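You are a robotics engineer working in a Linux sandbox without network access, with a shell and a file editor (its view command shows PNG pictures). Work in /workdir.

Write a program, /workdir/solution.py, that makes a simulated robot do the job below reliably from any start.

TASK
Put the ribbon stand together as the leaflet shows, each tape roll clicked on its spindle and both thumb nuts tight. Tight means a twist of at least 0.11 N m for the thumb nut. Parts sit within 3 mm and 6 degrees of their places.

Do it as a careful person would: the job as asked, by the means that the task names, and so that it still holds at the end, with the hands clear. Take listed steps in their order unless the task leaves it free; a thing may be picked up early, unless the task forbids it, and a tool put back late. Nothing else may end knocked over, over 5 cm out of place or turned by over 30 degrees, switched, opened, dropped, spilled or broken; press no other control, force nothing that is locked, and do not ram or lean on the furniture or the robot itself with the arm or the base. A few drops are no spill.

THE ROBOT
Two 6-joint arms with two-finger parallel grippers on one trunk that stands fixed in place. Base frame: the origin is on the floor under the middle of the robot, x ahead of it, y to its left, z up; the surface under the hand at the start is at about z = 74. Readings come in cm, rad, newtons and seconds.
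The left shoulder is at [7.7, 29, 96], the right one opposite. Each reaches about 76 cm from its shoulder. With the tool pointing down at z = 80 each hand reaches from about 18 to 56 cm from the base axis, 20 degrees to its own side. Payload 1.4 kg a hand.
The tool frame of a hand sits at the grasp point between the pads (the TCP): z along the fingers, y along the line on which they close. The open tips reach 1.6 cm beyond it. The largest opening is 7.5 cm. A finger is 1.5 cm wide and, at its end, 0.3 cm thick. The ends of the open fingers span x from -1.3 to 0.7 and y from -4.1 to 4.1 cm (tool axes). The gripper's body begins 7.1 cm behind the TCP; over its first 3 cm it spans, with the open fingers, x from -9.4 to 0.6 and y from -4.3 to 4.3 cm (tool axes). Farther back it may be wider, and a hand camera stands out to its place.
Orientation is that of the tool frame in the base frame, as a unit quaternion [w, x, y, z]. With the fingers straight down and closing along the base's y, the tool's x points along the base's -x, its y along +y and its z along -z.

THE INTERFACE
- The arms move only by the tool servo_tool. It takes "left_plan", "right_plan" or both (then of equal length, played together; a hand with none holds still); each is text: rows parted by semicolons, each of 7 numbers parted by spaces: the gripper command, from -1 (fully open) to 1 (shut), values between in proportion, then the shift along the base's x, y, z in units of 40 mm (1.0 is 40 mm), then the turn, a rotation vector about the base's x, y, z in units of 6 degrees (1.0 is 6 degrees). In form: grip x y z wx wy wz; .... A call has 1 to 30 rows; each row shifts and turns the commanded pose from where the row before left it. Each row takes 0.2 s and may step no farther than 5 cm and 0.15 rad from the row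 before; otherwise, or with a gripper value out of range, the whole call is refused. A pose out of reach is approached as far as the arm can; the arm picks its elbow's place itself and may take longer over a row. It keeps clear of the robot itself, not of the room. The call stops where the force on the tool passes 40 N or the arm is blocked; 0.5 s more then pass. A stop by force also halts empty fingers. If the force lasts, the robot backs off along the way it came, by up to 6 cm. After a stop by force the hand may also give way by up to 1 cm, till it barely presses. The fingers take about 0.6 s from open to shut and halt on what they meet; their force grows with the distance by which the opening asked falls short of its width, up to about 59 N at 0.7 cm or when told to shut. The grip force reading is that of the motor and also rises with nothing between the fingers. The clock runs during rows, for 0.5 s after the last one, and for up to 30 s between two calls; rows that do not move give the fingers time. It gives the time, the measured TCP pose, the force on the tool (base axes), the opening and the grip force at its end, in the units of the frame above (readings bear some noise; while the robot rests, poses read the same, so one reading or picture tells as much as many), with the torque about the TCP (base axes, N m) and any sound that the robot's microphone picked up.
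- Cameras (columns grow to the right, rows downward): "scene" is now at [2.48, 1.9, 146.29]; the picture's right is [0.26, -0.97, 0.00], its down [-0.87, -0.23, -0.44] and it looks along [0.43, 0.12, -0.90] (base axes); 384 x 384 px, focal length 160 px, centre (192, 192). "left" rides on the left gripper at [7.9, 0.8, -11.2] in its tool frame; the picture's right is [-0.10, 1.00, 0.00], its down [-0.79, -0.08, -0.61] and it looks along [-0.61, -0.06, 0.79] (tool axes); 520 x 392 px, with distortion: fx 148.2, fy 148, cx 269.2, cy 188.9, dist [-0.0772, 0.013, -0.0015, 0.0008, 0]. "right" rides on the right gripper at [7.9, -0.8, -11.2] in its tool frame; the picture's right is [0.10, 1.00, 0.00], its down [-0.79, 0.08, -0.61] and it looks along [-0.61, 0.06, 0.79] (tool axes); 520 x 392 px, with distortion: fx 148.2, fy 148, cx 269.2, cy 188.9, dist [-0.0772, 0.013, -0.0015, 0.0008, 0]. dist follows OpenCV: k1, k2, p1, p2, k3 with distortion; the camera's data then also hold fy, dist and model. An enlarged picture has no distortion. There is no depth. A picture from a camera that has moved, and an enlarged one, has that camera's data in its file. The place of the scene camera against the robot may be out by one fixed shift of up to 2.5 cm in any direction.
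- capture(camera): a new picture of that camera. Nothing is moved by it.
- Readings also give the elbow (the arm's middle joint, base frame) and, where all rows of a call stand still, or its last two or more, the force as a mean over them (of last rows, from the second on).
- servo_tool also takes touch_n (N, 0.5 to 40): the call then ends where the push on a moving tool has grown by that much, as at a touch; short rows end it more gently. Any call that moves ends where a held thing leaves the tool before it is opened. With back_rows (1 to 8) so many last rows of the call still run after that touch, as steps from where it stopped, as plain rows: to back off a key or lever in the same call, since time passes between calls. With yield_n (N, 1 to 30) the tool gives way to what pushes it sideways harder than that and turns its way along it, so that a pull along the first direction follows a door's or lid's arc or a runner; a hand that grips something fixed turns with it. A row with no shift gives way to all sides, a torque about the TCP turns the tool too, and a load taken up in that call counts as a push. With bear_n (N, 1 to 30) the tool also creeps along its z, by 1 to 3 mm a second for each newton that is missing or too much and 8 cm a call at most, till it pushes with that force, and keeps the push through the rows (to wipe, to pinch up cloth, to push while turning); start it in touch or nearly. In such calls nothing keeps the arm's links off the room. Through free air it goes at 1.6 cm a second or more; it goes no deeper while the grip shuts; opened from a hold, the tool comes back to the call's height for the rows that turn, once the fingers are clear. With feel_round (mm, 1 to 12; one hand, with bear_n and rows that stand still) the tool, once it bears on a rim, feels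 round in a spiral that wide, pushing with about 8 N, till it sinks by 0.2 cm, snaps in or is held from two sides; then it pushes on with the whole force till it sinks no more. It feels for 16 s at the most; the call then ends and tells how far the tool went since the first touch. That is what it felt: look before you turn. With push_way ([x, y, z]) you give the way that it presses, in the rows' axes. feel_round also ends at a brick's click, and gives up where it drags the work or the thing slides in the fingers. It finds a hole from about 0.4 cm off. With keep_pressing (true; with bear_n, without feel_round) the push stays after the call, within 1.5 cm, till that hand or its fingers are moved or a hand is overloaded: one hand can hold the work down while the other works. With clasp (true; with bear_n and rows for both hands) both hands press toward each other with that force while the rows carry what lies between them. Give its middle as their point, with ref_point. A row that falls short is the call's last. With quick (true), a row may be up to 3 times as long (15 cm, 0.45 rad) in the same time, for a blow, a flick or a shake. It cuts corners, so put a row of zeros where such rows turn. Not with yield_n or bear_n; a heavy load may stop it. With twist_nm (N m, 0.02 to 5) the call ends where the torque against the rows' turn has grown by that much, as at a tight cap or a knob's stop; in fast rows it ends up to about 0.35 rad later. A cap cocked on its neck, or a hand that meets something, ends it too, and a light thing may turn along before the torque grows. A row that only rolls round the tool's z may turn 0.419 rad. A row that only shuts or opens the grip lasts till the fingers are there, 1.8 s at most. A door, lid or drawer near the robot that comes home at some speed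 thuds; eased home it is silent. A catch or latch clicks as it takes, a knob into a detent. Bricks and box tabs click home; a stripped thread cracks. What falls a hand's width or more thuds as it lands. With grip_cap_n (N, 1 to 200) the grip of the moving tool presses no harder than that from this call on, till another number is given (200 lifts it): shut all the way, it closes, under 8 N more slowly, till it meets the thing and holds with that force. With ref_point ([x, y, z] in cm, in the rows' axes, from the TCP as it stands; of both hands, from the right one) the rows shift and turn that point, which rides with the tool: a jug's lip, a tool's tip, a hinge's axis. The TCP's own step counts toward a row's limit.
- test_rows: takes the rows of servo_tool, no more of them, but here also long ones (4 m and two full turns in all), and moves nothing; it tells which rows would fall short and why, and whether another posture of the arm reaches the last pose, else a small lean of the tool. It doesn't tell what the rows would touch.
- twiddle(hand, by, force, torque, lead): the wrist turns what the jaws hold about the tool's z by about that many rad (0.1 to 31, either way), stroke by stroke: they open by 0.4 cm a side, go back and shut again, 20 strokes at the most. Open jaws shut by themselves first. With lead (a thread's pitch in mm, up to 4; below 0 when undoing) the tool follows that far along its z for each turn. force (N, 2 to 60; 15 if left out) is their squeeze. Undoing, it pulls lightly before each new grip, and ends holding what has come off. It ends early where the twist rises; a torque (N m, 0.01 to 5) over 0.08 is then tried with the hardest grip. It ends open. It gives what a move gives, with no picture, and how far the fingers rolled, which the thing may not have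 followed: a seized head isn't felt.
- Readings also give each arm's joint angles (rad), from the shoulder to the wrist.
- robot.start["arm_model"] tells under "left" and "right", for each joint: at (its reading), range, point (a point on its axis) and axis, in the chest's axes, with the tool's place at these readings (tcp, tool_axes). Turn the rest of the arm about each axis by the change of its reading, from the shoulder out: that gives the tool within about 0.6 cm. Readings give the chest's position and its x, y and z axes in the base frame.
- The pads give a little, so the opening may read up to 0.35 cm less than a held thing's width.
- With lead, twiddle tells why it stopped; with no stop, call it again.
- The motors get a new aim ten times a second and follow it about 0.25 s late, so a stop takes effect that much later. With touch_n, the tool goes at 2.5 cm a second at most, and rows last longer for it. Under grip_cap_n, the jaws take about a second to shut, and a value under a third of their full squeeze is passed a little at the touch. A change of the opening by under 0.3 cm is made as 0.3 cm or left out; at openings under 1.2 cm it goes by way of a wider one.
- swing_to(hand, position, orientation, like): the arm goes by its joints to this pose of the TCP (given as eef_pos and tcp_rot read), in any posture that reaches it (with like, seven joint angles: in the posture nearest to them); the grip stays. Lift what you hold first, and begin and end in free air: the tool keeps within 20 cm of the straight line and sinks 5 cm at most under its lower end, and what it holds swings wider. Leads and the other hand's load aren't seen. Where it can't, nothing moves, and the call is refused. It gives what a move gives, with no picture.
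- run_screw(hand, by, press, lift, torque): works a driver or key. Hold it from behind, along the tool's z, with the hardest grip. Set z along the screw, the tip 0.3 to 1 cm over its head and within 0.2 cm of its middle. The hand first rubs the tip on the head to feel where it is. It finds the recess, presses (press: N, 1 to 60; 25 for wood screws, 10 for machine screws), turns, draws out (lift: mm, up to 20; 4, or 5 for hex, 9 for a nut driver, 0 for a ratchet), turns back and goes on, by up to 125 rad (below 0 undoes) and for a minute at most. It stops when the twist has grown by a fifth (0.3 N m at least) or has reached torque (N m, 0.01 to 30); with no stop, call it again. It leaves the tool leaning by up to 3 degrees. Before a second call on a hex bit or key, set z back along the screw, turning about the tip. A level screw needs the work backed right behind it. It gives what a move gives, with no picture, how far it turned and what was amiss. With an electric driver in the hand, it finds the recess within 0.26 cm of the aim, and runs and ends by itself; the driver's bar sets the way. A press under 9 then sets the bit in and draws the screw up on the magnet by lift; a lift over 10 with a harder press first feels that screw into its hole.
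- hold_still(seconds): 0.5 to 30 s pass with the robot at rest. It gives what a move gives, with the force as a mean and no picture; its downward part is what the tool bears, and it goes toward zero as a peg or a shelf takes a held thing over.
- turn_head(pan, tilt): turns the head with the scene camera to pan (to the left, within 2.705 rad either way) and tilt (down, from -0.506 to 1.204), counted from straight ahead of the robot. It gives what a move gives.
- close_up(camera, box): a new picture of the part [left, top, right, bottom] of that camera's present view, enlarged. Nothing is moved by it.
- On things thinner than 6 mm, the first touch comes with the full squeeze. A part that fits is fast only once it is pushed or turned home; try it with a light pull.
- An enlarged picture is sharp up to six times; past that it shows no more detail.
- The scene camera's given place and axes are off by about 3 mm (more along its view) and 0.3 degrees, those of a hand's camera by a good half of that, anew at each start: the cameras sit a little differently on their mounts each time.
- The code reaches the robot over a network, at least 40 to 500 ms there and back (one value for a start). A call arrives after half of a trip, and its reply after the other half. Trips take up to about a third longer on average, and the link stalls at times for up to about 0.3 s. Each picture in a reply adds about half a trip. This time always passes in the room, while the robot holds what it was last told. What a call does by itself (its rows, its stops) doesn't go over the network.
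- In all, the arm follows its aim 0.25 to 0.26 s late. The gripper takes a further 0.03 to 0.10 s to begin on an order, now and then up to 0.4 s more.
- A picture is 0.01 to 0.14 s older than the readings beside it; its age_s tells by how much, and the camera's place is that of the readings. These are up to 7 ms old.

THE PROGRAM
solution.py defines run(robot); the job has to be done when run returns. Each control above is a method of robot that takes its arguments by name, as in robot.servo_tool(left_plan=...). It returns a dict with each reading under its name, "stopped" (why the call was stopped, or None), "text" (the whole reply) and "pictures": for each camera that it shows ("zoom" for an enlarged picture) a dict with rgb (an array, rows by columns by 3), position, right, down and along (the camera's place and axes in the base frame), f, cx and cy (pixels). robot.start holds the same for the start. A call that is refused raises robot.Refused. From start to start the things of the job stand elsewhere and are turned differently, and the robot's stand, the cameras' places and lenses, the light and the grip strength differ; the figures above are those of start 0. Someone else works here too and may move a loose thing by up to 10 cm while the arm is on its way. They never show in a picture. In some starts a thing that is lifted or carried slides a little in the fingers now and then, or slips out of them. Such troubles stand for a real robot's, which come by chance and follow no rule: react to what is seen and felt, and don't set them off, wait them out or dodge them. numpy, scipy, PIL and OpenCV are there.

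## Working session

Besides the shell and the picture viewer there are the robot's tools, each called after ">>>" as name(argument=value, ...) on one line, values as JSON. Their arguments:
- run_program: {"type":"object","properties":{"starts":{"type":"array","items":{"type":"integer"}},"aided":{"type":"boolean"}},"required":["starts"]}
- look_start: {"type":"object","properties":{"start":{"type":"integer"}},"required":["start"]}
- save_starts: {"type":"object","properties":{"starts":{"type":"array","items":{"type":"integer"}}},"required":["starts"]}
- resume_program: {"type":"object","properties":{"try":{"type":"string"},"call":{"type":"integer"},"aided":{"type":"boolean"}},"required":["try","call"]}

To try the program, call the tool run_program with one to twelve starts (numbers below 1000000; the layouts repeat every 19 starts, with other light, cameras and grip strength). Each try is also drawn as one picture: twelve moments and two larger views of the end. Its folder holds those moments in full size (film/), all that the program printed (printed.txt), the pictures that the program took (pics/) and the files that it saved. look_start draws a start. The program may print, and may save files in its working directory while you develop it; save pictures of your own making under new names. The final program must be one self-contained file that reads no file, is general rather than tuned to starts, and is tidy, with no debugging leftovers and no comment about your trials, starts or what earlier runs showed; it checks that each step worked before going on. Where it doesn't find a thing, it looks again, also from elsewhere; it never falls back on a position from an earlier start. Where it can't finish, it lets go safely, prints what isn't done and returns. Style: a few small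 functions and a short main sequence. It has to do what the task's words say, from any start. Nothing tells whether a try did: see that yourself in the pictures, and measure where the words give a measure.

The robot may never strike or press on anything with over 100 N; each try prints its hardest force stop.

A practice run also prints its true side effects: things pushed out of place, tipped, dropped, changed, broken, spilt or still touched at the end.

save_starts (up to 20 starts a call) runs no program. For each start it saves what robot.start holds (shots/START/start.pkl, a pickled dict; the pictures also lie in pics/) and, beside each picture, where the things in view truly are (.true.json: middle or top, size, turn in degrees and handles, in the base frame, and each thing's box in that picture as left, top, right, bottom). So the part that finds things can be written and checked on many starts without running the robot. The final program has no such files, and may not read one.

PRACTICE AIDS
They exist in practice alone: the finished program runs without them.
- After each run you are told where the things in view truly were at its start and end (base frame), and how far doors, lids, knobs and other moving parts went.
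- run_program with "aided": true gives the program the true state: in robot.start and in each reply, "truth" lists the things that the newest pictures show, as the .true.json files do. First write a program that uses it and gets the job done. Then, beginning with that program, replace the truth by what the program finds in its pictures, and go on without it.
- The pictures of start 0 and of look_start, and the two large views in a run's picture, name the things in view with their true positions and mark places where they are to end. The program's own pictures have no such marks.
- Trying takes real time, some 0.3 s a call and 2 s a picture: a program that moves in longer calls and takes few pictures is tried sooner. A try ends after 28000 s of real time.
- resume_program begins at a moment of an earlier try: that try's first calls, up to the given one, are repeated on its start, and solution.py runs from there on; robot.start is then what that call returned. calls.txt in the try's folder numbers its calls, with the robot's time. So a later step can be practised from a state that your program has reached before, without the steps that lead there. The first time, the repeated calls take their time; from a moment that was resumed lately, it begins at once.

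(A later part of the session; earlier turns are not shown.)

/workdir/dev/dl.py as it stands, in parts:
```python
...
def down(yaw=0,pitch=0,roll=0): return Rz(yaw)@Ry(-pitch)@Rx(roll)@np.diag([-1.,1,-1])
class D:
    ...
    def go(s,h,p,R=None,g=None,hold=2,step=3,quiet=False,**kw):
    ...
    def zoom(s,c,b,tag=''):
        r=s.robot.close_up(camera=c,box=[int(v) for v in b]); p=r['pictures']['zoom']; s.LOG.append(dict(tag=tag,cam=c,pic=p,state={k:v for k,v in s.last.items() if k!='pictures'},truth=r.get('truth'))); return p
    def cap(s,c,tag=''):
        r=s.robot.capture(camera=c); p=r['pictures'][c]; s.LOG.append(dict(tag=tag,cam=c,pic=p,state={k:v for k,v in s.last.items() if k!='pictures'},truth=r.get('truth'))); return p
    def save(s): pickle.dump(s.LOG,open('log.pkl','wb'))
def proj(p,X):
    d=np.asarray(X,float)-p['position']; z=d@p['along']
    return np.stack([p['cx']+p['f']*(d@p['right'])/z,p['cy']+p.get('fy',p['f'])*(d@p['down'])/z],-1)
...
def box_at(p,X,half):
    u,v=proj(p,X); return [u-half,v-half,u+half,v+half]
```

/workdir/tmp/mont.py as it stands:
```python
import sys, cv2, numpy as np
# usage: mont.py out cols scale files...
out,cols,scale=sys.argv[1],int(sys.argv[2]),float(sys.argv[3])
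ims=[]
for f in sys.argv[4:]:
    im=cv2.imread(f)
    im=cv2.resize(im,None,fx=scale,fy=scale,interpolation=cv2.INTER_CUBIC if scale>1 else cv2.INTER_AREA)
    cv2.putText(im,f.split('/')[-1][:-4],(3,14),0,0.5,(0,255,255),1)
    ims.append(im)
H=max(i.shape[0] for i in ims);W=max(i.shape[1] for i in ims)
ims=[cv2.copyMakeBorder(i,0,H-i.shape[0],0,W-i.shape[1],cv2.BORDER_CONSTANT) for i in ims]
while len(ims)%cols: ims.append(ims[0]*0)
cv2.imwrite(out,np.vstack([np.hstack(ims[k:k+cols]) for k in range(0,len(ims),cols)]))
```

>>> run_program(starts=[0,1,2,3,4,5,6,7,8,9], aided=true)

```text
start 0: the program ran to its end; ended at 15 s after 12 calls; force stops 0; side effects: none; picture: runs/005_start0/film.png
truly, at the start (base frame, cm): ribbon stand base middle [43.7, 15.2, 78.3], turned 15.0 degrees; stand cheek middle [49.6, -10.5, 77.7], turned -90.0 degrees; stand cheek middle [49.5, -14.7, 77.7], turned -90.0 degrees; stand cheek middle [49.5, -18.9, 77.7], turned -90.0 degrees; tear bar middle [40.9, -15.7, 76.5], turned -90.0 degrees; tape spindle middle [36.2, -11.7, 77.0], turned -90.0 degrees; tape spindle middle [36.1, -19.2, 77.0], turned -90.0 degrees; pink ribbon spool middle [35.5, 44.8, 75.1], turned 28.0 degrees; gold ribbon spool middle [26.4, 33.9, 75.1], turned -58.0 degrees; purple ribbon spool middle [54.9, 37.1, 75.1], turned 141.0 degrees; teal ribbon spool middle [42.3, 32.5, 75.1], turned 143.0 degrees; spacer ring middle [30.2, -11.6, 77.0], turned -90.0 degrees; spacer ring middle [30.1, -19.1, 77.0], turned -90.0 degrees; red tape roll middle [23.2, 19.1, 74.9], turned -91.0 degrees; green tape roll middle [20.7, -3.2, 74.9], turned -67.0 degrees; thumb nut middle [30.8, 0.9, 74.9], turned -21.0 degrees
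truly, at the end (base frame, cm): ribbon stand base middle [43.7, 15.2, 78.3], turned 15.0 degrees; stand cheek middle [49.6, -10.5, 77.7], turned -90.0 degrees; stand cheek middle [49.5, -14.7, 77.7], turned -90.0 degrees; stand cheek middle [49.5, -18.9, 77.7], turned -90.0 degrees; tear bar middle [40.9, -15.7, 76.5], turned -90.0 degrees; tape spindle middle [36.2, -11.7, 77.0], turned -90.0 degrees; tape spindle middle [36.1, -19.2, 77.0], turned -90.0 degrees; pink ribbon spool middle [35.5, 44.8, 75.1], turned 28.0 degrees; gold ribbon spool middle [26.4, 33.9, 75.1], turned -58.0 degrees; purple ribbon spool middle [54.9, 37.1, 75.1], turned 141.0 degrees; teal ribbon spool middle [42.3, 32.5, 75.1], turned 143.0 degrees; spacer ring middle [30.2, -11.6, 77.0], turned -90.0 degrees; spacer ring middle [30.1, -19.1, 77.0], turned -90.0 degrees; red tape roll middle [23.2, 19.1, 74.9], turned -91.0 degrees; green tape roll middle [20.7, -3.2, 74.9], turned -67.0 degrees; thumb nut middle [30.8, 0.9, 74.9], turned -21.0 degrees
go left [ 22.  50. 100.] err [-0.09 -0.07  0.01] [0.46 0.11 0.11] None w 7.51 F [-1.3, -2.1, -1.1] 3.7
go right [ 22. -50. 100.] err [-0.07  0.11  0.08] [-0.46  0.11  0.23] None w 7.51 F [-0.4, 1.2, -1.8] 7.7
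[]

start 1: the program ran to its end; ended at 9 s after 12 calls; force stops 0; side effects: none; picture: runs/005_start1/film.png
truly, at the start (base frame, cm): ribbon stand base middle [39.5, -0.5, 78.3], turned -92.0 degrees; stand cheek middle [49.0, -20.7, 77.7], turned -94.0 degrees; stand cheek middle [48.7, -24.8, 77.7], turned -94.0 degrees; stand cheek middle [48.3, -29.0, 77.7], turned -94.0 degrees; tear bar middle [40.0, -25.2, 76.5], turned -94.0 degrees; tape spindle middle [35.5, -20.8, 77.0], turned -94.0 degrees; tape spindle middle [35.0, -28.3, 77.0], turned -94.0 degrees; pink ribbon spool middle [24.7, 20.1, 75.1], turned -43.0 degrees; gold ribbon spool middle [53.8, 17.6, 75.1], turned -79.0 degrees; purple ribbon spool middle [41.9, 23.0, 75.1], turned -143.0 degrees; teal ribbon spool middle [41.4, 32.5, 75.1], turned 16.0 degrees; spacer ring middle [29.5, -20.4, 77.0], turned -94.0 degrees; spacer ring middle [29.0, -27.9, 77.0], turned -94.0 degrees; red tape roll middle [26.9, 8.4, 74.9], turned -87.0 degrees; green tape roll middle [26.4, -8.9, 74.9], turned -110.0 degrees; thumb nut middle [55.1, 9.7, 74.9], turned 99.0 degrees
truly, at the end (base frame, cm): ribbon stand base middle [39.5, -0.5, 78.3], turned -92.0 degrees; stand cheek middle [49.0, -20.7, 77.7], turned -94.0 degrees; stand cheek middle [48.7, -24.8, 77.7], turned -94.0 degrees; stand cheek middle [48.3, -29.0, 77.7], turned -94.0 degrees; tear bar middle [40.0, -25.2, 76.5], turned -94.0 degrees; tape spindle middle [35.5, -20.8, 77.0], turned -94.0 degrees; tape spindle middle [35.0, -28.3, 77.0], turned -94.0 degrees; pink ribbon spool middle [24.7, 20.1, 75.1], turned -43.0 degrees; gold ribbon spool middle [53.8, 17.6, 75.1], turned -79.0 degrees;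 purple ribbon spool middle [41.9, 23.0, 75.1], turned -143.0 degrees; teal ribbon spool middle [41.4, 32.5, 75.1], turned 16.0 degrees; spacer ring middle [29.5, -20.4, 77.0], turned -94.0 degrees; spacer ring middle [29.0, -27.9, 77.0], turned -94.0 degrees; red tape roll middle [26.9, 8.4, 74.9], turned -87.0 degrees; green tape roll middle [26.4, -8.9, 74.9], turned -110.0 degrees; thumb nut middle [55.1, 9.7, 74.9], turned 99.0 degrees
go left [ 22.  50. 100.] err [0.1  0.21 0.12] [0.8  0.11 0.11] None w 7.5 F [-1.2, -1.0, -0.6] 4.0
go right [ 22. -50. 100.] err [-0.26  0.48 -0.06] [-0.11  0.34 -0.23] None w 7.5 F [-0.7, 1.3, -1.4] 7.2
[]

start 2: the program ran to its end; ended at 10 s after 12 calls; force stops 0; side effects: none; picture: runs/005_start2/film.png
truly, at the start (base frame, cm): ribbon stand base middle [53.6, 4.8, 78.3], turned -47.0 degrees; stand cheek middle [53.2, -15.3, 77.7], turned -93.0 degrees; stand cheek middle [53.0, -19.5, 77.7], turned -93.0 degrees; stand cheek middle [52.7, -23.7, 77.7], turned -93.0 degrees; tear bar middle [44.3, -20.1, 76.5], turned -93.0 degrees; tape spindle middle [39.7, -15.8, 77.0], turned -93.0 degrees; tape spindle middle [39.3, -23.3, 77.0], turned -93.0 degrees; pink ribbon spool middle [38.0, 27.9, 75.1], turned 139.0 degrees; gold ribbon spool middle [45.2, 37.7, 75.1], turned -94.0 degrees; purple ribbon spool middle [71.3, 36.5, 75.1], turned 111.0 degrees; teal ribbon spool middle [58.2, 30.6, 75.1], turned -55.0 degrees; spacer ring middle [33.8, -15.5, 77.0], turned -93.0 degrees; spacer ring middle [33.4, -23.0, 77.0], turned -93.0 degrees; red tape roll middle [33.5, 3.1, 74.9], turned -86.0 degrees; green tape roll middle [35.0, -5.6, 74.9], turned 90.0 degrees; thumb nut middle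 [34.7, 11.8, 74.9], turned -72.0 degrees
truly, at the end (base frame, cm): ribbon stand base middle [53.6, 4.8, 78.3], turned -47.0 degrees; stand cheek middle [53.2, -15.3, 77.7], turned -93.0 degrees; stand cheek middle [53.0, -19.5, 77.7], turned -93.0 degrees; stand cheek middle [52.7, -23.7, 77.7], turned -93.0 degrees; tear bar middle [44.3, -20.1, 76.5], turned -93.0 degrees; tape spindle middle [39.7, -15.8, 77.0], turned -93.0 degrees; tape spindle middle [39.3, -23.3, 77.0], turned -93.0 degrees; pink ribbon spool middle [38.0, 27.9, 75.1], turned 139.0 degrees; gold ribbon spool middle [45.2, 37.7, 75.1], turned -94.0 degrees; purple ribbon spool middle [71.3, 36.5, 75.1], turned 111.0 degrees; teal ribbon spool middle [58.2, 30.6, 75.1], turned -55.0 degrees; spacer ring middle [33.8, -15.5, 77.0], turned -93.0 degrees; spacer ring middle [33.4, -23.0, 77.0], turned -93.0 degrees; red tape roll middle [33.5, 3.1, 74.9], turned -86.0 degrees; green tape roll middle [35.0, -5.6, 74.9], turned 90.0 degrees; thumb nut middle [34.7, 11.8, 74.9], turned -72.0 degrees
go left [ 22.  50. 100.] err [-0.1  -0.12  0.13] [0.46 0.23 0.34] None w 7.49 F [-0.7, -0.9, -1.1] 4.0
go right [ 22. -50. 100.] err [ 0.04 -0.12  0.15] [-0.23  0.34 -0.23] None w 7.49 F [0.6, 0.9, 0.3] 5.6
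[]

start 3: the program ran to its end; ended at 12 s after 12 calls; force stops 0; side effects: none; picture: runs/005_start3/film.png
truly, at the start (base frame, cm): ribbon stand base middle [40.5, 6.0, 78.3], turned -90.0 degrees; stand cheek middle [44.5, -14.2, 77.7], turned -87.0 degrees; stand cheek middle [44.7, -18.4, 77.7], turned -87.0 degrees; stand cheek middle [44.9, -22.6, 77.7], turned -87.0 degrees; tear bar middle [36.2, -19.7, 76.5], turned -87.0 degrees; tape spindle middle [31.2, -16.0, 77.0], turned -87.0 degrees; tape spindle middle [31.5, -23.5, 77.0], turned -87.0 degrees; pink ribbon spool middle [41.8, 25.6, 75.1], turned 112.0 degrees; gold ribbon spool middle [48.2, 35.6, 75.1], turned 55.0 degrees; purple ribbon spool middle [26.4, 25.9, 75.1], turned 65.0 degrees; teal ribbon spool middle [26.1, 35.2, 75.1], turned 58.0 degrees; spacer ring middle [25.2, -16.2, 77.0], turned -87.0 degrees; spacer ring middle [25.5, -23.7, 77.0], turned -87.0 degrees; red tape roll middle [24.9, 11.1, 74.9], turned 41.0 degrees; green tape roll middle [20.6, 0.4, 74.9], turned -110.0 degrees; thumb nut middle [53.1, 9.9, 74.9], turned -113.0 degrees
truly, at the end (base frame, cm): ribbon stand base middle [40.5, 6.0, 78.3], turned -90.0 degrees; stand cheek middle [44.5, -14.2, 77.7], turned -87.0 degrees; stand cheek middle [44.7, -18.4, 77.7], turned -87.0 degrees; stand cheek middle [44.9, -22.6, 77.7], turned -87.0 degrees; tear bar middle [36.2, -19.7, 76.5], turned -87.0 degrees; tape spindle middle [31.2, -16.0, 77.0], turned -87.0 degrees; tape spindle middle [31.5, -23.5, 77.0], turned -87.0 degrees; pink ribbon spool middle [41.8, 25.6, 75.1], turned 112.0 degrees; gold ribbon spool middle [48.2, 35.6, 75.1], turned 55.0 degrees; purple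 ribbon spool middle [26.4, 25.9, 75.1], turned 65.0 degrees; teal ribbon spool middle [26.1, 35.2, 75.1], turned 58.0 degrees; spacer ring middle [25.2, -16.2, 77.0], turned -87.0 degrees; spacer ring middle [25.5, -23.7, 77.0], turned -87.0 degrees; red tape roll middle [24.9, 11.1, 74.9], turned 41.0 degrees; green tape roll middle [20.6, 0.4, 74.9], turned -110.0 degrees; thumb nut middle [53.1, 9.9, 74.9], turned -113.0 degrees
go left [ 22.  50. 100.] err [-0.06  0.06  0.05] [ 0.23  0.11 -0.11] None w 7.51 F [-0.4, -1.8, 0.2] 3.9
go right [ 22. -50. 100.] err [ 0.   -0.09  0.07] [-0.57  0.11 -0.11] None w 7.51 F [-0.9, 1.0, -1.6] 7.6
[]

start 4: the program ran to its end; ended at 12 s after 12 calls; force stops 0; side effects: none; picture: runs/005_start4/film.png
truly, at the start (base frame, cm): ribbon stand base middle [55.6, 12.5, 78.3], turned -91.0 degrees; stand cheek middle [58.4, -6.3, 77.7], turned -85.0 degrees; stand cheek middle [58.8, -10.4, 77.7], turned -85.0 degrees; stand cheek middle [59.1, -14.6, 77.7], turned -85.0 degrees; tear bar middle [50.3, -12.2, 76.5], turned -85.0 degrees; tape spindle middle [45.2, -8.6, 77.0], turned -85.0 degrees; tape spindle middle [45.8, -16.1, 77.0], turned -85.0 degrees; pink ribbon spool middle [73.9, 37.3, 75.1], turned -79.0 degrees; gold ribbon spool middle [64.6, 35.5, 75.1], turned 151.0 degrees; purple ribbon spool middle [51.8, 34.6, 75.1], turned 138.0 degrees; teal ribbon spool middle [70.0, 26.0, 75.1], turned 150.0 degrees; spacer ring middle [39.2, -9.2, 77.0], turned -85.0 degrees; spacer ring middle [39.8, -16.6, 77.0], turned -85.0 degrees; red tape roll middle [41.3, 13.4, 74.9], turned -12.0 degrees; green tape roll middle [70.5, 6.7, 74.9], turned -146.0 degrees; thumb nut middle [35.3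, 20.2, 74.9], turned 178.0 degrees
truly, at the end (base frame, cm): ribbon stand base middle [55.6, 12.5, 78.3], turned -91.0 degrees; stand cheek middle [58.4, -6.3, 77.7], turned -85.0 degrees; stand cheek middle [58.8, -10.4, 77.7], turned -85.0 degrees; stand cheek middle [59.1, -14.6, 77.7], turned -85.0 degrees; tear bar middle [50.3, -12.2, 76.5], turned -85.0 degrees; tape spindle middle [45.2, -8.6, 77.0], turned -85.0 degrees; tape spindle middle [45.8, -16.1, 77.0], turned -85.0 degrees; pink ribbon spool middle [73.9, 37.3, 75.1], turned -79.0 degrees; gold ribbon spool middle [64.6, 35.5, 75.1], turned 151.0 degrees; purple ribbon spool middle [51.8, 34.6, 75.1], turned 138.0 degrees; teal ribbon spool middle [70.0, 26.0, 75.1], turned 150.0 degrees; spacer ring middle [39.2, -9.2, 77.0], turned -85.0 degrees; spacer ring middle [39.8, -16.6, 77.0], turned -85.0 degrees; red tape roll middle [41.3, 13.4, 74.9], turned -12.0 degrees; green tape roll middle [70.5, 6.7, 74.9], turned -146.0 degrees; thumb nut middle [35.3, 20.2, 74.9], turned 178.0 degrees
go left [ 22.  50. 100.] err [-0.05 -0.18  0.  ] [0.8  0.23 0.11] None w 7.49 F [-1.0, -2.1, -1.0] 3.5
go right [ 22. -50. 100.] err [ 0.16  0.06 -0.3 ] [-0.46  0.46 -0.23] None w 7.49 F [-0.7, -0.1, -0.2] 5.4
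[]

start 5: the program ran to its end; ended at 10 s after 12 calls; force stops 0; side effects: none; picture: runs/005_start5/film.png
truly, at the start (base frame, cm): ribbon stand base middle [51.8, -4.1, 78.3], turned -91.0 degrees; stand cheek middle [54.3, -24.1, 77.7], turned -90.0 degrees; stand cheek middle [54.3, -28.3, 77.7], turned -90.0 degrees; stand cheek middle [54.3, -32.5, 77.7], turned -90.0 degrees; tear bar middle [45.7, -29.3, 76.5], turned -90.0 degrees; tape spindle middle [40.9, -25.4, 77.0], turned -90.0 degrees; tape spindle middle [40.9, -32.9, 77.0], turned -90.0 degrees; pink ribbon spool middle [59.4, 27.2, 75.1], turned 154.0 degrees; gold ribbon spool middle [48.4, 21.0, 75.1], turned -63.0 degrees; purple ribbon spool middle [37.8, 9.3, 75.1], turned 91.0 degrees; teal ribbon spool middle [63.8, 17.7, 75.1], turned 172.0 degrees; spacer ring middle [34.9, -25.4, 77.0], turned -90.0 degrees; spacer ring middle [34.9, -32.9, 77.0], turned -90.0 degrees; red tape roll middle [31.4, -3.0, 74.9], turned 176.0 degrees; green tape roll middle [33.1, -13.5, 74.9], turned -32.0 degrees; thumb nut middle [38.9, 21.7, 74.9], turned -161.0 degrees
truly, at the end (base frame, cm): ribbon stand base middle [51.8, -4.1, 78.3], turned -91.0 degrees; stand cheek middle [54.3, -24.1, 77.7], turned -90.0 degrees; stand cheek middle [54.3, -28.3, 77.7], turned -90.0 degrees; stand cheek middle [54.3, -32.5, 77.7], turned -90.0 degrees; tear bar middle [45.7, -29.3, 76.5], turned -90.0 degrees; tape spindle middle [40.9, -25.4, 77.0], turned -90.0 degrees; tape spindle middle [40.9, -32.9, 77.0], turned -90.0 degrees; pink ribbon spool middle [59.4, 27.2, 75.1], turned 154.0 degrees; gold ribbon spool middle [48.4, 21.0, 75.1], turned -63.0 degrees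; purple ribbon spool middle [37.8, 9.3, 75.1], turned 91.0 degrees; teal ribbon spool middle [63.8, 17.7, 75.1], turned 172.0 degrees; spacer ring middle [34.9, -25.4, 77.0], turned -90.0 degrees; spacer ring middle [34.9, -32.9, 77.0], turned -90.0 degrees; red tape roll middle [31.4, -3.0, 74.9], turned 176.0 degrees; green tape roll middle [33.1, -13.5, 74.9], turned -32.0 degrees; thumb nut middle [38.9, 21.7, 74.9], turned -161.0 degrees
go left [ 22.  50. 100.] err [-0.03  0.07  0.21] [0.23 0.34 0.  ] None w 7.5 F [-0.4, -0.5, -0.7] 4.2
go right [ 22. -50. 100.] err [-0.2   0.   -0.03] [-0.34  0.34 -0.11] None w 7.5 F [-0.5, 1.1, -1.3] 7.2
[]

start 6: the program ran to its end; ended at 10 s after 12 calls; force stops 0; side effects: none; picture: runs/005_start6/film.png
truly, at the start (base frame, cm): ribbon stand base middle [40.5, 1.0, 78.3], turned -90.0 degrees; stand cheek middle [47.3, -17.5, 77.7], turned -91.0 degrees; stand cheek middle [47.3, -21.7, 77.7], turned -91.0 degrees; stand cheek middle [47.2, -25.9, 77.7], turned -91.0 degrees; tear bar middle [38.7, -22.6, 76.5], turned -91.0 degrees; tape spindle middle [33.9, -18.5, 77.0], turned -91.0 degrees; tape spindle middle [33.8, -26.0, 77.0], turned -91.0 degrees; pink ribbon spool middle [44.6, 23.5, 75.1], turned 146.0 degrees; gold ribbon spool middle [55.8, 7.8, 75.1], turned 173.0 degrees; purple ribbon spool middle [34.7, 31.4, 75.1], turned 113.0 degrees; teal ribbon spool middle [60.9, 29.7, 75.1], turned -2.0 degrees; spacer ring middle [27.9, -18.4, 77.0], turned -91.0 degrees; spacer ring middle [27.8, -25.9, 77.0], turned -91.0 degrees; red tape roll middle [22.4, 26.8, 74.9], turned -89.0 degrees; green tape roll middle [23.8, 2.8, 74.9], turned -83.0 degrees; thumb nut middle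 [36.5, 19.2, 74.9], turned 82.0 degrees
truly, at the end (base frame, cm): ribbon stand base middle [40.5, 1.0, 78.3], turned -90.0 degrees; stand cheek middle [47.3, -17.5, 77.7], turned -91.0 degrees; stand cheek middle [47.3, -21.7, 77.7], turned -91.0 degrees; stand cheek middle [47.2, -25.9, 77.7], turned -91.0 degrees; tear bar middle [38.7, -22.6, 76.5], turned -91.0 degrees; tape spindle middle [33.9, -18.5, 77.0], turned -91.0 degrees; tape spindle middle [33.8, -26.0, 77.0], turned -91.0 degrees; pink ribbon spool middle [44.6, 23.5, 75.1], turned 146.0 degrees; gold ribbon spool middle [55.8, 7.8, 75.1], turned 173.0 degrees; purple ribbon spool middle [34.7, 31.4, 75.1], turned 113.0 degrees; teal ribbon spool middle [60.9, 29.7, 75.1], turned -2.0 degrees; spacer ring middle [27.9, -18.4, 77.0], turned -91.0 degrees; spacer ring middle [27.8, -25.9, 77.0], turned -91.0 degrees; red tape roll middle [22.4, 26.8, 74.9], turned -89.0 degrees; green tape roll middle [23.8, 2.8, 74.9], turned -83.0 degrees; thumb nut middle [36.5, 19.2, 74.9], turned 82.0 degrees
go left [ 22.  50. 100.] err [-0.2   0.19  0.02] [0.46 0.23 0.  ] None w 7.49 F [0.1, -1.1, -1.0] 3.6
go right [ 22. -50. 100.] err [-0.17  0.03 -0.04] [-0.46  0.23  0.  ] None w 7.49 F [-0.2, 0.5, -1.8] 6.9
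[]

start 7: the program ran to its end; ended at 9 s after 12 calls; force stops 0; side effects: none; picture: runs/005_start7/film.png
truly, at the start (base frame, cm): ribbon stand base middle [45.8, 0.0, 78.3], turned -92.0 degrees; stand cheek middle [54.0, -20.0, 77.7], turned -95.0 degrees; stand cheek middle [53.6, -24.2, 77.7], turned -95.0 degrees; stand cheek middle [53.2, -28.3, 77.7], turned -95.0 degrees; tear bar middle [44.9, -24.4, 76.5], turned -95.0 degrees; tape spindle middle [40.5, -19.9, 77.0], turned -95.0 degrees; tape spindle middle [39.8, -27.4, 77.0], turned -95.0 degrees; pink ribbon spool middle [40.1, 24.5, 75.1], turned -161.0 degrees; gold ribbon spool middle [34.6, 36.4, 75.1], turned 63.0 degrees; purple ribbon spool middle [53.1, 27.0, 75.1], turned 60.0 degrees; teal ribbon spool middle [61.7, 9.9, 75.1], turned -132.0 degrees; spacer ring middle [34.6, -19.4, 77.0], turned -95.0 degrees; spacer ring middle [33.9, -26.8, 77.0], turned -95.0 degrees; red tape roll middle [31.8, 5.2, 74.9], turned -154.0 degrees; green tape roll middle [31.4, -5.3, 74.9], turned -87.0 degrees; thumb nut middle [29.5, 15.4, 74.9], turned 15.0 degrees
truly, at the end (base frame, cm): ribbon stand base middle [45.8, 0.0, 78.3], turned -92.0 degrees; stand cheek middle [54.0, -20.0, 77.7], turned -95.0 degrees; stand cheek middle [53.6, -24.2, 77.7], turned -95.0 degrees; stand cheek middle [53.2, -28.3, 77.7], turned -95.0 degrees; tear bar middle [44.9, -24.4, 76.5], turned -95.0 degrees; tape spindle middle [40.5, -19.9, 77.0], turned -95.0 degrees; tape spindle middle [39.8, -27.4, 77.0], turned -95.0 degrees; pink ribbon spool middle [40.1, 24.5, 75.1], turned -161.0 degrees; gold ribbon spool middle [34.6, 36.4, 75.1], turned 63.0 degrees; purple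 ribbon spool middle [53.1, 27.0, 75.1], turned 60.0 degrees; teal ribbon spool middle [61.7, 9.9, 75.1], turned -132.0 degrees; spacer ring middle [34.6, -19.4, 77.0], turned -95.0 degrees; spacer ring middle [33.9, -26.8, 77.0], turned -95.0 degrees; red tape roll middle [31.8, 5.2, 74.9], turned -154.0 degrees; green tape roll middle [31.4, -5.3, 74.9], turned -87.0 degrees; thumb nut middle [29.5, 15.4, 74.9], turned 15.0 degrees
go left [ 22.  50. 100.] err [-0.09  0.06  0.19] [0.57 0.34 0.  ] None w 7.52 F [-0.9, -0.5, -0.4] 4.0
go right [ 22. -50. 100.] err [ 0.07 -0.12  0.04] [0.11 0.23 0.11] None w 7.52 F [0.6, 0.3, 0.8] 5.3
[]

start 8: the program ran to its end; ended at 10 s after 12 calls; force stops 0; side effects: none; picture: runs/005_start8/film.png
truly, at the start (base frame, cm): ribbon stand base middle [52.8, 0.1, 78.3], turned 2.0 degrees; stand cheek middle [55.4, -12.0, 77.7], turned -86.0 degrees; stand cheek middle [55.7, -16.2, 77.7], turned -86.0 degrees; stand cheek middle [56.0, -20.4, 77.7], turned -86.0 degrees; tear bar middle [47.2, -17.9, 76.5], turned -86.0 degrees; tape spindle middle [42.1, -14.2, 77.0], turned -86.0 degrees; tape spindle middle [42.7, -21.7, 77.0], turned -86.0 degrees; pink ribbon spool middle [67.0, 25.6, 75.1], turned -93.0 degrees; gold ribbon spool middle [45.0, 23.4, 75.1], turned 173.0 degrees; purple ribbon spool middle [33.7, 31.3, 75.1], turned 116.0 degrees; teal ribbon spool middle [47.8, 33.4, 75.1], turned 56.0 degrees; spacer ring middle [36.1, -14.7, 77.0], turned -86.0 degrees; spacer ring middle [36.7, -22.1, 77.0], turned -86.0 degrees; red tape roll middle [37.2, 14.3, 74.9], turned 134.0 degrees; green tape roll middle [51.8, 14.6, 74.9], turned -112.0 degrees; thumb nut middle [34.2,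 6.5, 74.9], turned 63.0 degrees
truly, at the end (base frame, cm): ribbon stand base middle [52.8, 0.1, 78.3], turned 2.0 degrees; stand cheek middle [55.4, -12.0, 77.7], turned -86.0 degrees; stand cheek middle [55.7, -16.2, 77.7], turned -86.0 degrees; stand cheek middle [56.0, -20.4, 77.7], turned -86.0 degrees; tear bar middle [47.2, -17.9, 76.5], turned -86.0 degrees; tape spindle middle [42.1, -14.2, 77.0], turned -86.0 degrees; tape spindle middle [42.7, -21.7, 77.0], turned -86.0 degrees; pink ribbon spool middle [67.0, 25.6, 75.1], turned -93.0 degrees; gold ribbon spool middle [45.0, 23.4, 75.1], turned 173.0 degrees; purple ribbon spool middle [33.7, 31.3, 75.1], turned 116.0 degrees; teal ribbon spool middle [47.8, 33.4, 75.1], turned 56.0 degrees; spacer ring middle [36.1, -14.7, 77.0], turned -86.0 degrees; spacer ring middle [36.7, -22.1, 77.0], turned -86.0 degrees; red tape roll middle [37.2, 14.3, 74.9], turned 134.0 degrees; green tape roll middle [51.8, 14.6, 74.9], turned -112.0 degrees; thumb nut middle [34.2, 6.5, 74.9], turned 63.0 degrees
go left [ 22.  50. 100.] err [ 0.13 -0.14 -0.06] [0.46 0.   0.34] None w 7.5 F [0.1, -1.7, -0.3] 3.9
go right [ 22. -50. 100.] err [0.14 0.07 0.01] [-0.11  0.11  0.11] None w 7.5 F [1.8, -1.7, 1.6] 5.4
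[]

start 9: the program ran to its end; ended at 15 s after 12 calls; force stops 0; side effects: none; picture: runs/005_start9/film.png
truly, at the start (base frame, cm): ribbon stand base middle [45.5, 6.0, 78.3], turned -90.0 degrees; stand cheek middle [48.3, -12.4, 77.7], turned -90.0 degrees; stand cheek middle [48.3, -16.6, 77.7], turned -90.0 degrees; stand cheek middle [48.3, -20.8, 77.7], turned -90.0 degrees; tear bar middle [39.7, -17.6, 76.5], turned -90.0 degrees; tape spindle middle [34.9, -13.6, 77.0], turned -90.0 degrees; tape spindle middle [34.9, -21.1, 77.0], turned -90.0 degrees; pink ribbon spool middle [60.2, 30.2, 75.1], turned -136.0 degrees; gold ribbon spool middle [25.3, 33.5, 75.1], turned -57.0 degrees; purple ribbon spool middle [34.4, 36.0, 75.1], turned -96.0 degrees; teal ribbon spool middle [50.7, 25.6, 75.1], turned -83.0 degrees; spacer ring middle [28.9, -13.6, 77.0], turned -90.0 degrees; spacer ring middle [28.9, -21.1, 77.0], turned -90.0 degrees; red tape roll middle [31.2, 11.1, 74.9], turned -102.0 degrees; green tape roll middle [25.8, 0.5, 74.9], turned -144.0 degrees; thumb nut middle [55.3, 0.5, 74.9], turned 88.0 degrees
truly, at the end (base frame, cm): ribbon stand base middle [45.5, 6.0, 78.3], turned -90.0 degrees; stand cheek middle [48.3, -12.4, 77.7], turned -90.0 degrees; stand cheek middle [48.3, -16.6, 77.7], turned -90.0 degrees; stand cheek middle [48.3, -20.8, 77.7], turned -90.0 degrees; tear bar middle [39.7, -17.6, 76.5], turned -90.0 degrees; tape spindle middle [34.9, -13.6, 77.0], turned -90.0 degrees; tape spindle middle [34.9, -21.1, 77.0], turned -90.0 degrees; pink ribbon spool middle [60.2, 30.2, 75.1], turned -136.0 degrees; gold ribbon spool middle [25.3, 33.5, 75.1], turned -57.0 degrees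; purple ribbon spool middle [34.4, 36.0, 75.1], turned -96.0 degrees; teal ribbon spool middle [50.7, 25.6, 75.1], turned -83.0 degrees; spacer ring middle [28.9, -13.6, 77.0], turned -90.0 degrees; spacer ring middle [28.9, -21.1, 77.0], turned -90.0 degrees; red tape roll middle [31.2, 11.1, 74.9], turned -102.0 degrees; green tape roll middle [25.8, 0.5, 74.9], turned -144.0 degrees; thumb nut middle [55.3, 0.5, 74.9], turned 88.0 degrees
go left [ 22.  50. 100.] err [ 0.05 -0.08 -0.12] [0.57 0.11 0.11] None w 7.51 F [-0.8, -1.3, -1.1] 4.1
go right [ 22. -50. 100.] err [-0.12 -0.03 -0.03] [-0.46  0.23  0.  ] None w 7.51 F [-0.9, 0.8, -0.7] 8.0
[]
```

```bash
cd /workdir
python3 - <<'E'
import pickle,cv2,numpy as np
ims=[]
for i in range(10):
    L=pickle.load(open(f'runs/005_start{i}/log.pkl','rb'))
    ims.append(L[-1]['pic']['rgb'][40:340,:,::-1])
cv2.imwrite('tmp/a.png',np.vstack([np.hstack(ims[:5]),np.hstack(ims[5:])]))
E
```

```text
(no output)
```

View /workdir/tmp/a.png

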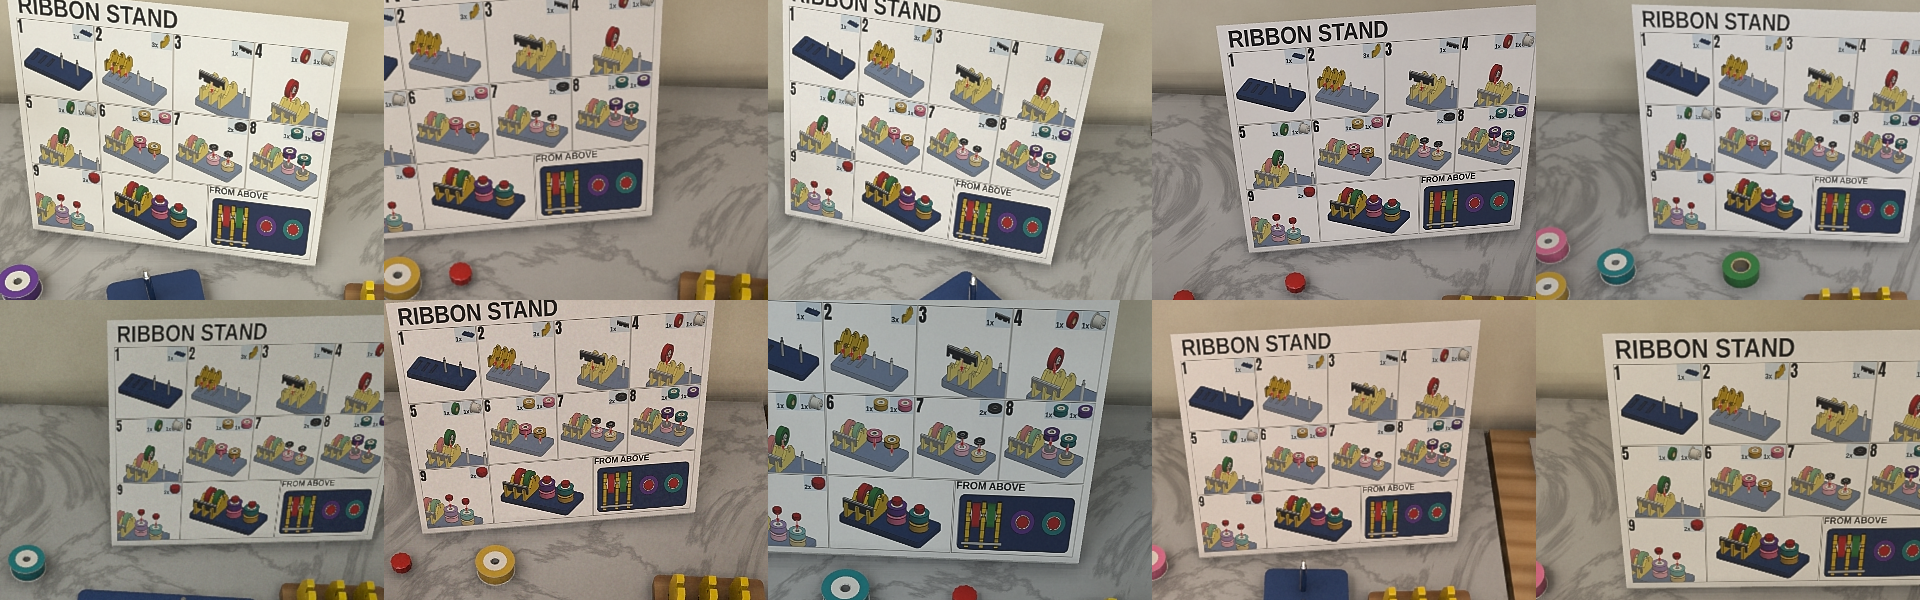

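```bash
cd /workdir; cat > solution.py <<'E'
import sys; sys.path.insert(0,'/workdir/dev')
from dl import *
def run(robot):
    d=D(robot)
    d.go('left',[22,50,100],down(),quiet=True)
    d.go('right',[22,-50,100],down(),quiet=True)
    r=robot.turn_head(pan=0.05,tilt=1.1); d.last=r
    p=d.cap('scene','full')
    T=robot.start['truth']
    b=np.array([t for t in T if 'base' in t['name']][0]['centre'])
    d.zoom('scene',box_at(p,b,36),'base')
    d.zoom('scene',box_at(p,[38,-24,76],40),'tray')
    rng=np.random.default_rng(0)
    for h,s in (('right',-1),('left',1)):
        d.go(h,[36,0,94],down(0),quiet=True)
        for k in range(22):
            pos=[b[0]+rng.uniform(-2,6),b[1]+rng.uniform(-7,7),rng.uniform(87,93)]
            d.go(h,pos,down(-s*rng.uniform(-30,90) if k else 0,rng.uniform(-15,25) if k else 0,rng.uniform(-12,12) if k else 0),quiet=True)
            d.zoom(h,[120,10,420,236],'base')
        d.go(h,[22,s*50,100],down(),quiet=True)
    d.save()
E
```

```text
(no output)
```

>>> run_program(starts=[6,1], aided=true)

```text
start 6: the program ran to its end; ended at 137 s after 98 calls; force stops 0; side effects: none; picture: runs/006_start6/film.png
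truly, at the start (base frame, cm): ribbon stand base middle [40.5, 1.0, 78.3], turned -90.0 degrees; stand cheek middle [47.3, -17.5, 77.7], turned -91.0 degrees; stand cheek middle [47.3, -21.7, 77.7], turned -91.0 degrees; stand cheek middle [47.2, -25.9, 77.7], turned -91.0 degrees; tear bar middle [38.7, -22.6, 76.5], turned -91.0 degrees; tape spindle middle [33.9, -18.5, 77.0], turned -91.0 degrees; tape spindle middle [33.8, -26.0, 77.0], turned -91.0 degrees; pink ribbon spool middle [44.6, 23.5, 75.1], turned 146.0 degrees; gold ribbon spool middle [55.8, 7.8, 75.1], turned 173.0 degrees; purple ribbon spool middle [34.7, 31.4, 75.1], turned 113.0 degrees; teal ribbon spool middle [60.9, 29.7, 75.1], turned -2.0 degrees; spacer ring middle [27.9, -18.4, 77.0], turned -91.0 degrees; spacer ring middle [27.8, -25.9, 77.0], turned -91.0 degrees; red tape roll middle [22.4, 26.8, 74.9], turned -89.0 degrees; green tape roll middle [23.8, 2.8, 74.9], turned -83.0 degrees; thumb nut middle [36.5, 19.2, 74.9], turned 82.0 degrees
truly, at the end (base frame, cm): ribbon stand base middle [40.5, 1.0, 78.3], turned -90.0 degrees; stand cheek middle [47.3, -17.5, 77.7], turned -91.0 degrees; stand cheek middle [47.3, -21.7, 77.7], turned -91.0 degrees; stand cheek middle [47.2, -25.9, 77.7], turned -91.0 degrees; tear bar middle [38.7, -22.6, 76.5], turned -91.0 degrees; tape spindle middle [33.9, -18.5, 77.0], turned -91.0 degrees; tape spindle middle [33.8, -26.0, 77.0], turned -91.0 degrees; pink ribbon spool middle [44.6, 23.5, 75.1], turned 146.0 degrees; gold ribbon spool middle [55.8, 7.8, 75.1], turned 173.0 degrees; purple ribbon spool middle [34.7, 31.4, 75.1], turned 113.0 degrees; teal ribbon spool middle [60.9, 29.7, 75.1], turned -2.0 degrees; spacer ring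 middle [27.9, -18.4, 77.0], turned -91.0 degrees; spacer ring middle [27.8, -25.9, 77.0], turned -91.0 degrees; red tape roll middle [22.4, 26.8, 74.9], turned -89.0 degrees; green tape roll middle [23.8, 2.8, 74.9], turned -83.0 degrees; thumb nut middle [36.5, 19.2, 74.9], turned 82.0 degrees

start 1: the program ran to its end; ended at 127 s after 98 calls; force stops 0; side effects: none; picture: runs/006_start1/film.png
truly, at the start (base frame, cm): ribbon stand base middle [39.5, -0.5, 78.3], turned -92.0 degrees; stand cheek middle [49.0, -20.7, 77.7], turned -94.0 degrees; stand cheek middle [48.7, -24.8, 77.7], turned -94.0 degrees; stand cheek middle [48.3, -29.0, 77.7], turned -94.0 degrees; tear bar middle [40.0, -25.2, 76.5], turned -94.0 degrees; tape spindle middle [35.5, -20.8, 77.0], turned -94.0 degrees; tape spindle middle [35.0, -28.3, 77.0], turned -94.0 degrees; pink ribbon spool middle [24.7, 20.1, 75.1], turned -43.0 degrees; gold ribbon spool middle [53.8, 17.6, 75.1], turned -79.0 degrees; purple ribbon spool middle [41.9, 23.0, 75.1], turned -143.0 degrees; teal ribbon spool middle [41.4, 32.5, 75.1], turned 16.0 degrees; spacer ring middle [29.5, -20.4, 77.0], turned -94.0 degrees; spacer ring middle [29.0, -27.9, 77.0], turned -94.0 degrees; red tape roll middle [26.9, 8.4, 74.9], turned -87.0 degrees; green tape roll middle [26.4, -8.9, 74.9], turned -110.0 degrees; thumb nut middle [55.1, 9.7, 74.9], turned 99.0 degrees
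truly, at the end (base frame, cm): ribbon stand base middle [39.5, -0.5, 78.3], turned -92.0 degrees; stand cheek middle [49.0, -20.7, 77.7], turned -94.0 degrees; stand cheek middle [48.7, -24.8, 77.7], turned -94.0 degrees; stand cheek middle [48.3, -29.0, 77.7], turned -94.0 degrees; tear bar middle [40.0, -25.2, 76.5], turned -94.0 degrees; tape spindle middle [35.5, -20.8, 77.0], turned -94.0 degrees; tape spindle middle [35.0, -28.3, 77.0], turned -94.0 degrees; pink ribbon spool middle [24.7, 20.1, 75.1], turned -43.0 degrees; gold ribbon spool middle [53.8, 17.6, 75.1], turned -79.0 degrees; purple ribbon spool middle [41.9, 23.0, 75.1], turned -143.0 degrees; teal ribbon spool middle [41.4, 32.5, 75.1], turned 16.0 degrees; spacer ring middle [29.5, -20.4, 77.0], turned -94.0 degrees; spacer ring middle [29.0, -27.9, 77.0], turned -94.0 degrees; red tape roll middle [26.9, 8.4, 74.9], turned -87.0 degrees; green tape roll middle [26.4, -8.9, 74.9], turned -110.0 degrees; thumb nut middle [55.1, 9.7, 74.9], turned 99.0 degrees
```

```bash
cd /workdir; python3 - <<'E'
import sys; sys.path.insert(0,'dev')
from dl import *
import cv2
L=pickle.load(open('runs/006_start6/log.pkl','rb'))
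ims=[]
for e in L[3:11]+L[25:29]:
    p=e['pic']; im=p['rgb'][:,:,::-1].copy()
    c=np.array([40.5,1,76]); pts=c+np.array([[6.5,13.5,0],[6.5,-13.5,0],[-6.5,-13.5,0],[-6.5,13.5,0]])
    cv2.polylines(im,[proj(p,pts).astype(np.int32)],True,(0,255,255),1)
    ims.append(im)
print({k:v for k,v in p.items() if k!='rgb'})
cv2.imwrite('tmp/a.png',np.vstack([np.hstack(ims[k:k+4]) for k in (0,4,8)]))
E
```

```text
{'position': array([38.32, 14.11, 98.14]), 'right': array([0.952 , 0.2787, 0.1263]), 'down': array([ 0.1434, -0.771 ,  0.6206]), 'along': array([ 0.2703, -0.5726, -0.7739]), 'f': 228.5, 'cx': 259.7, 'cy': 310.8, 'age_s': 0.043}
```

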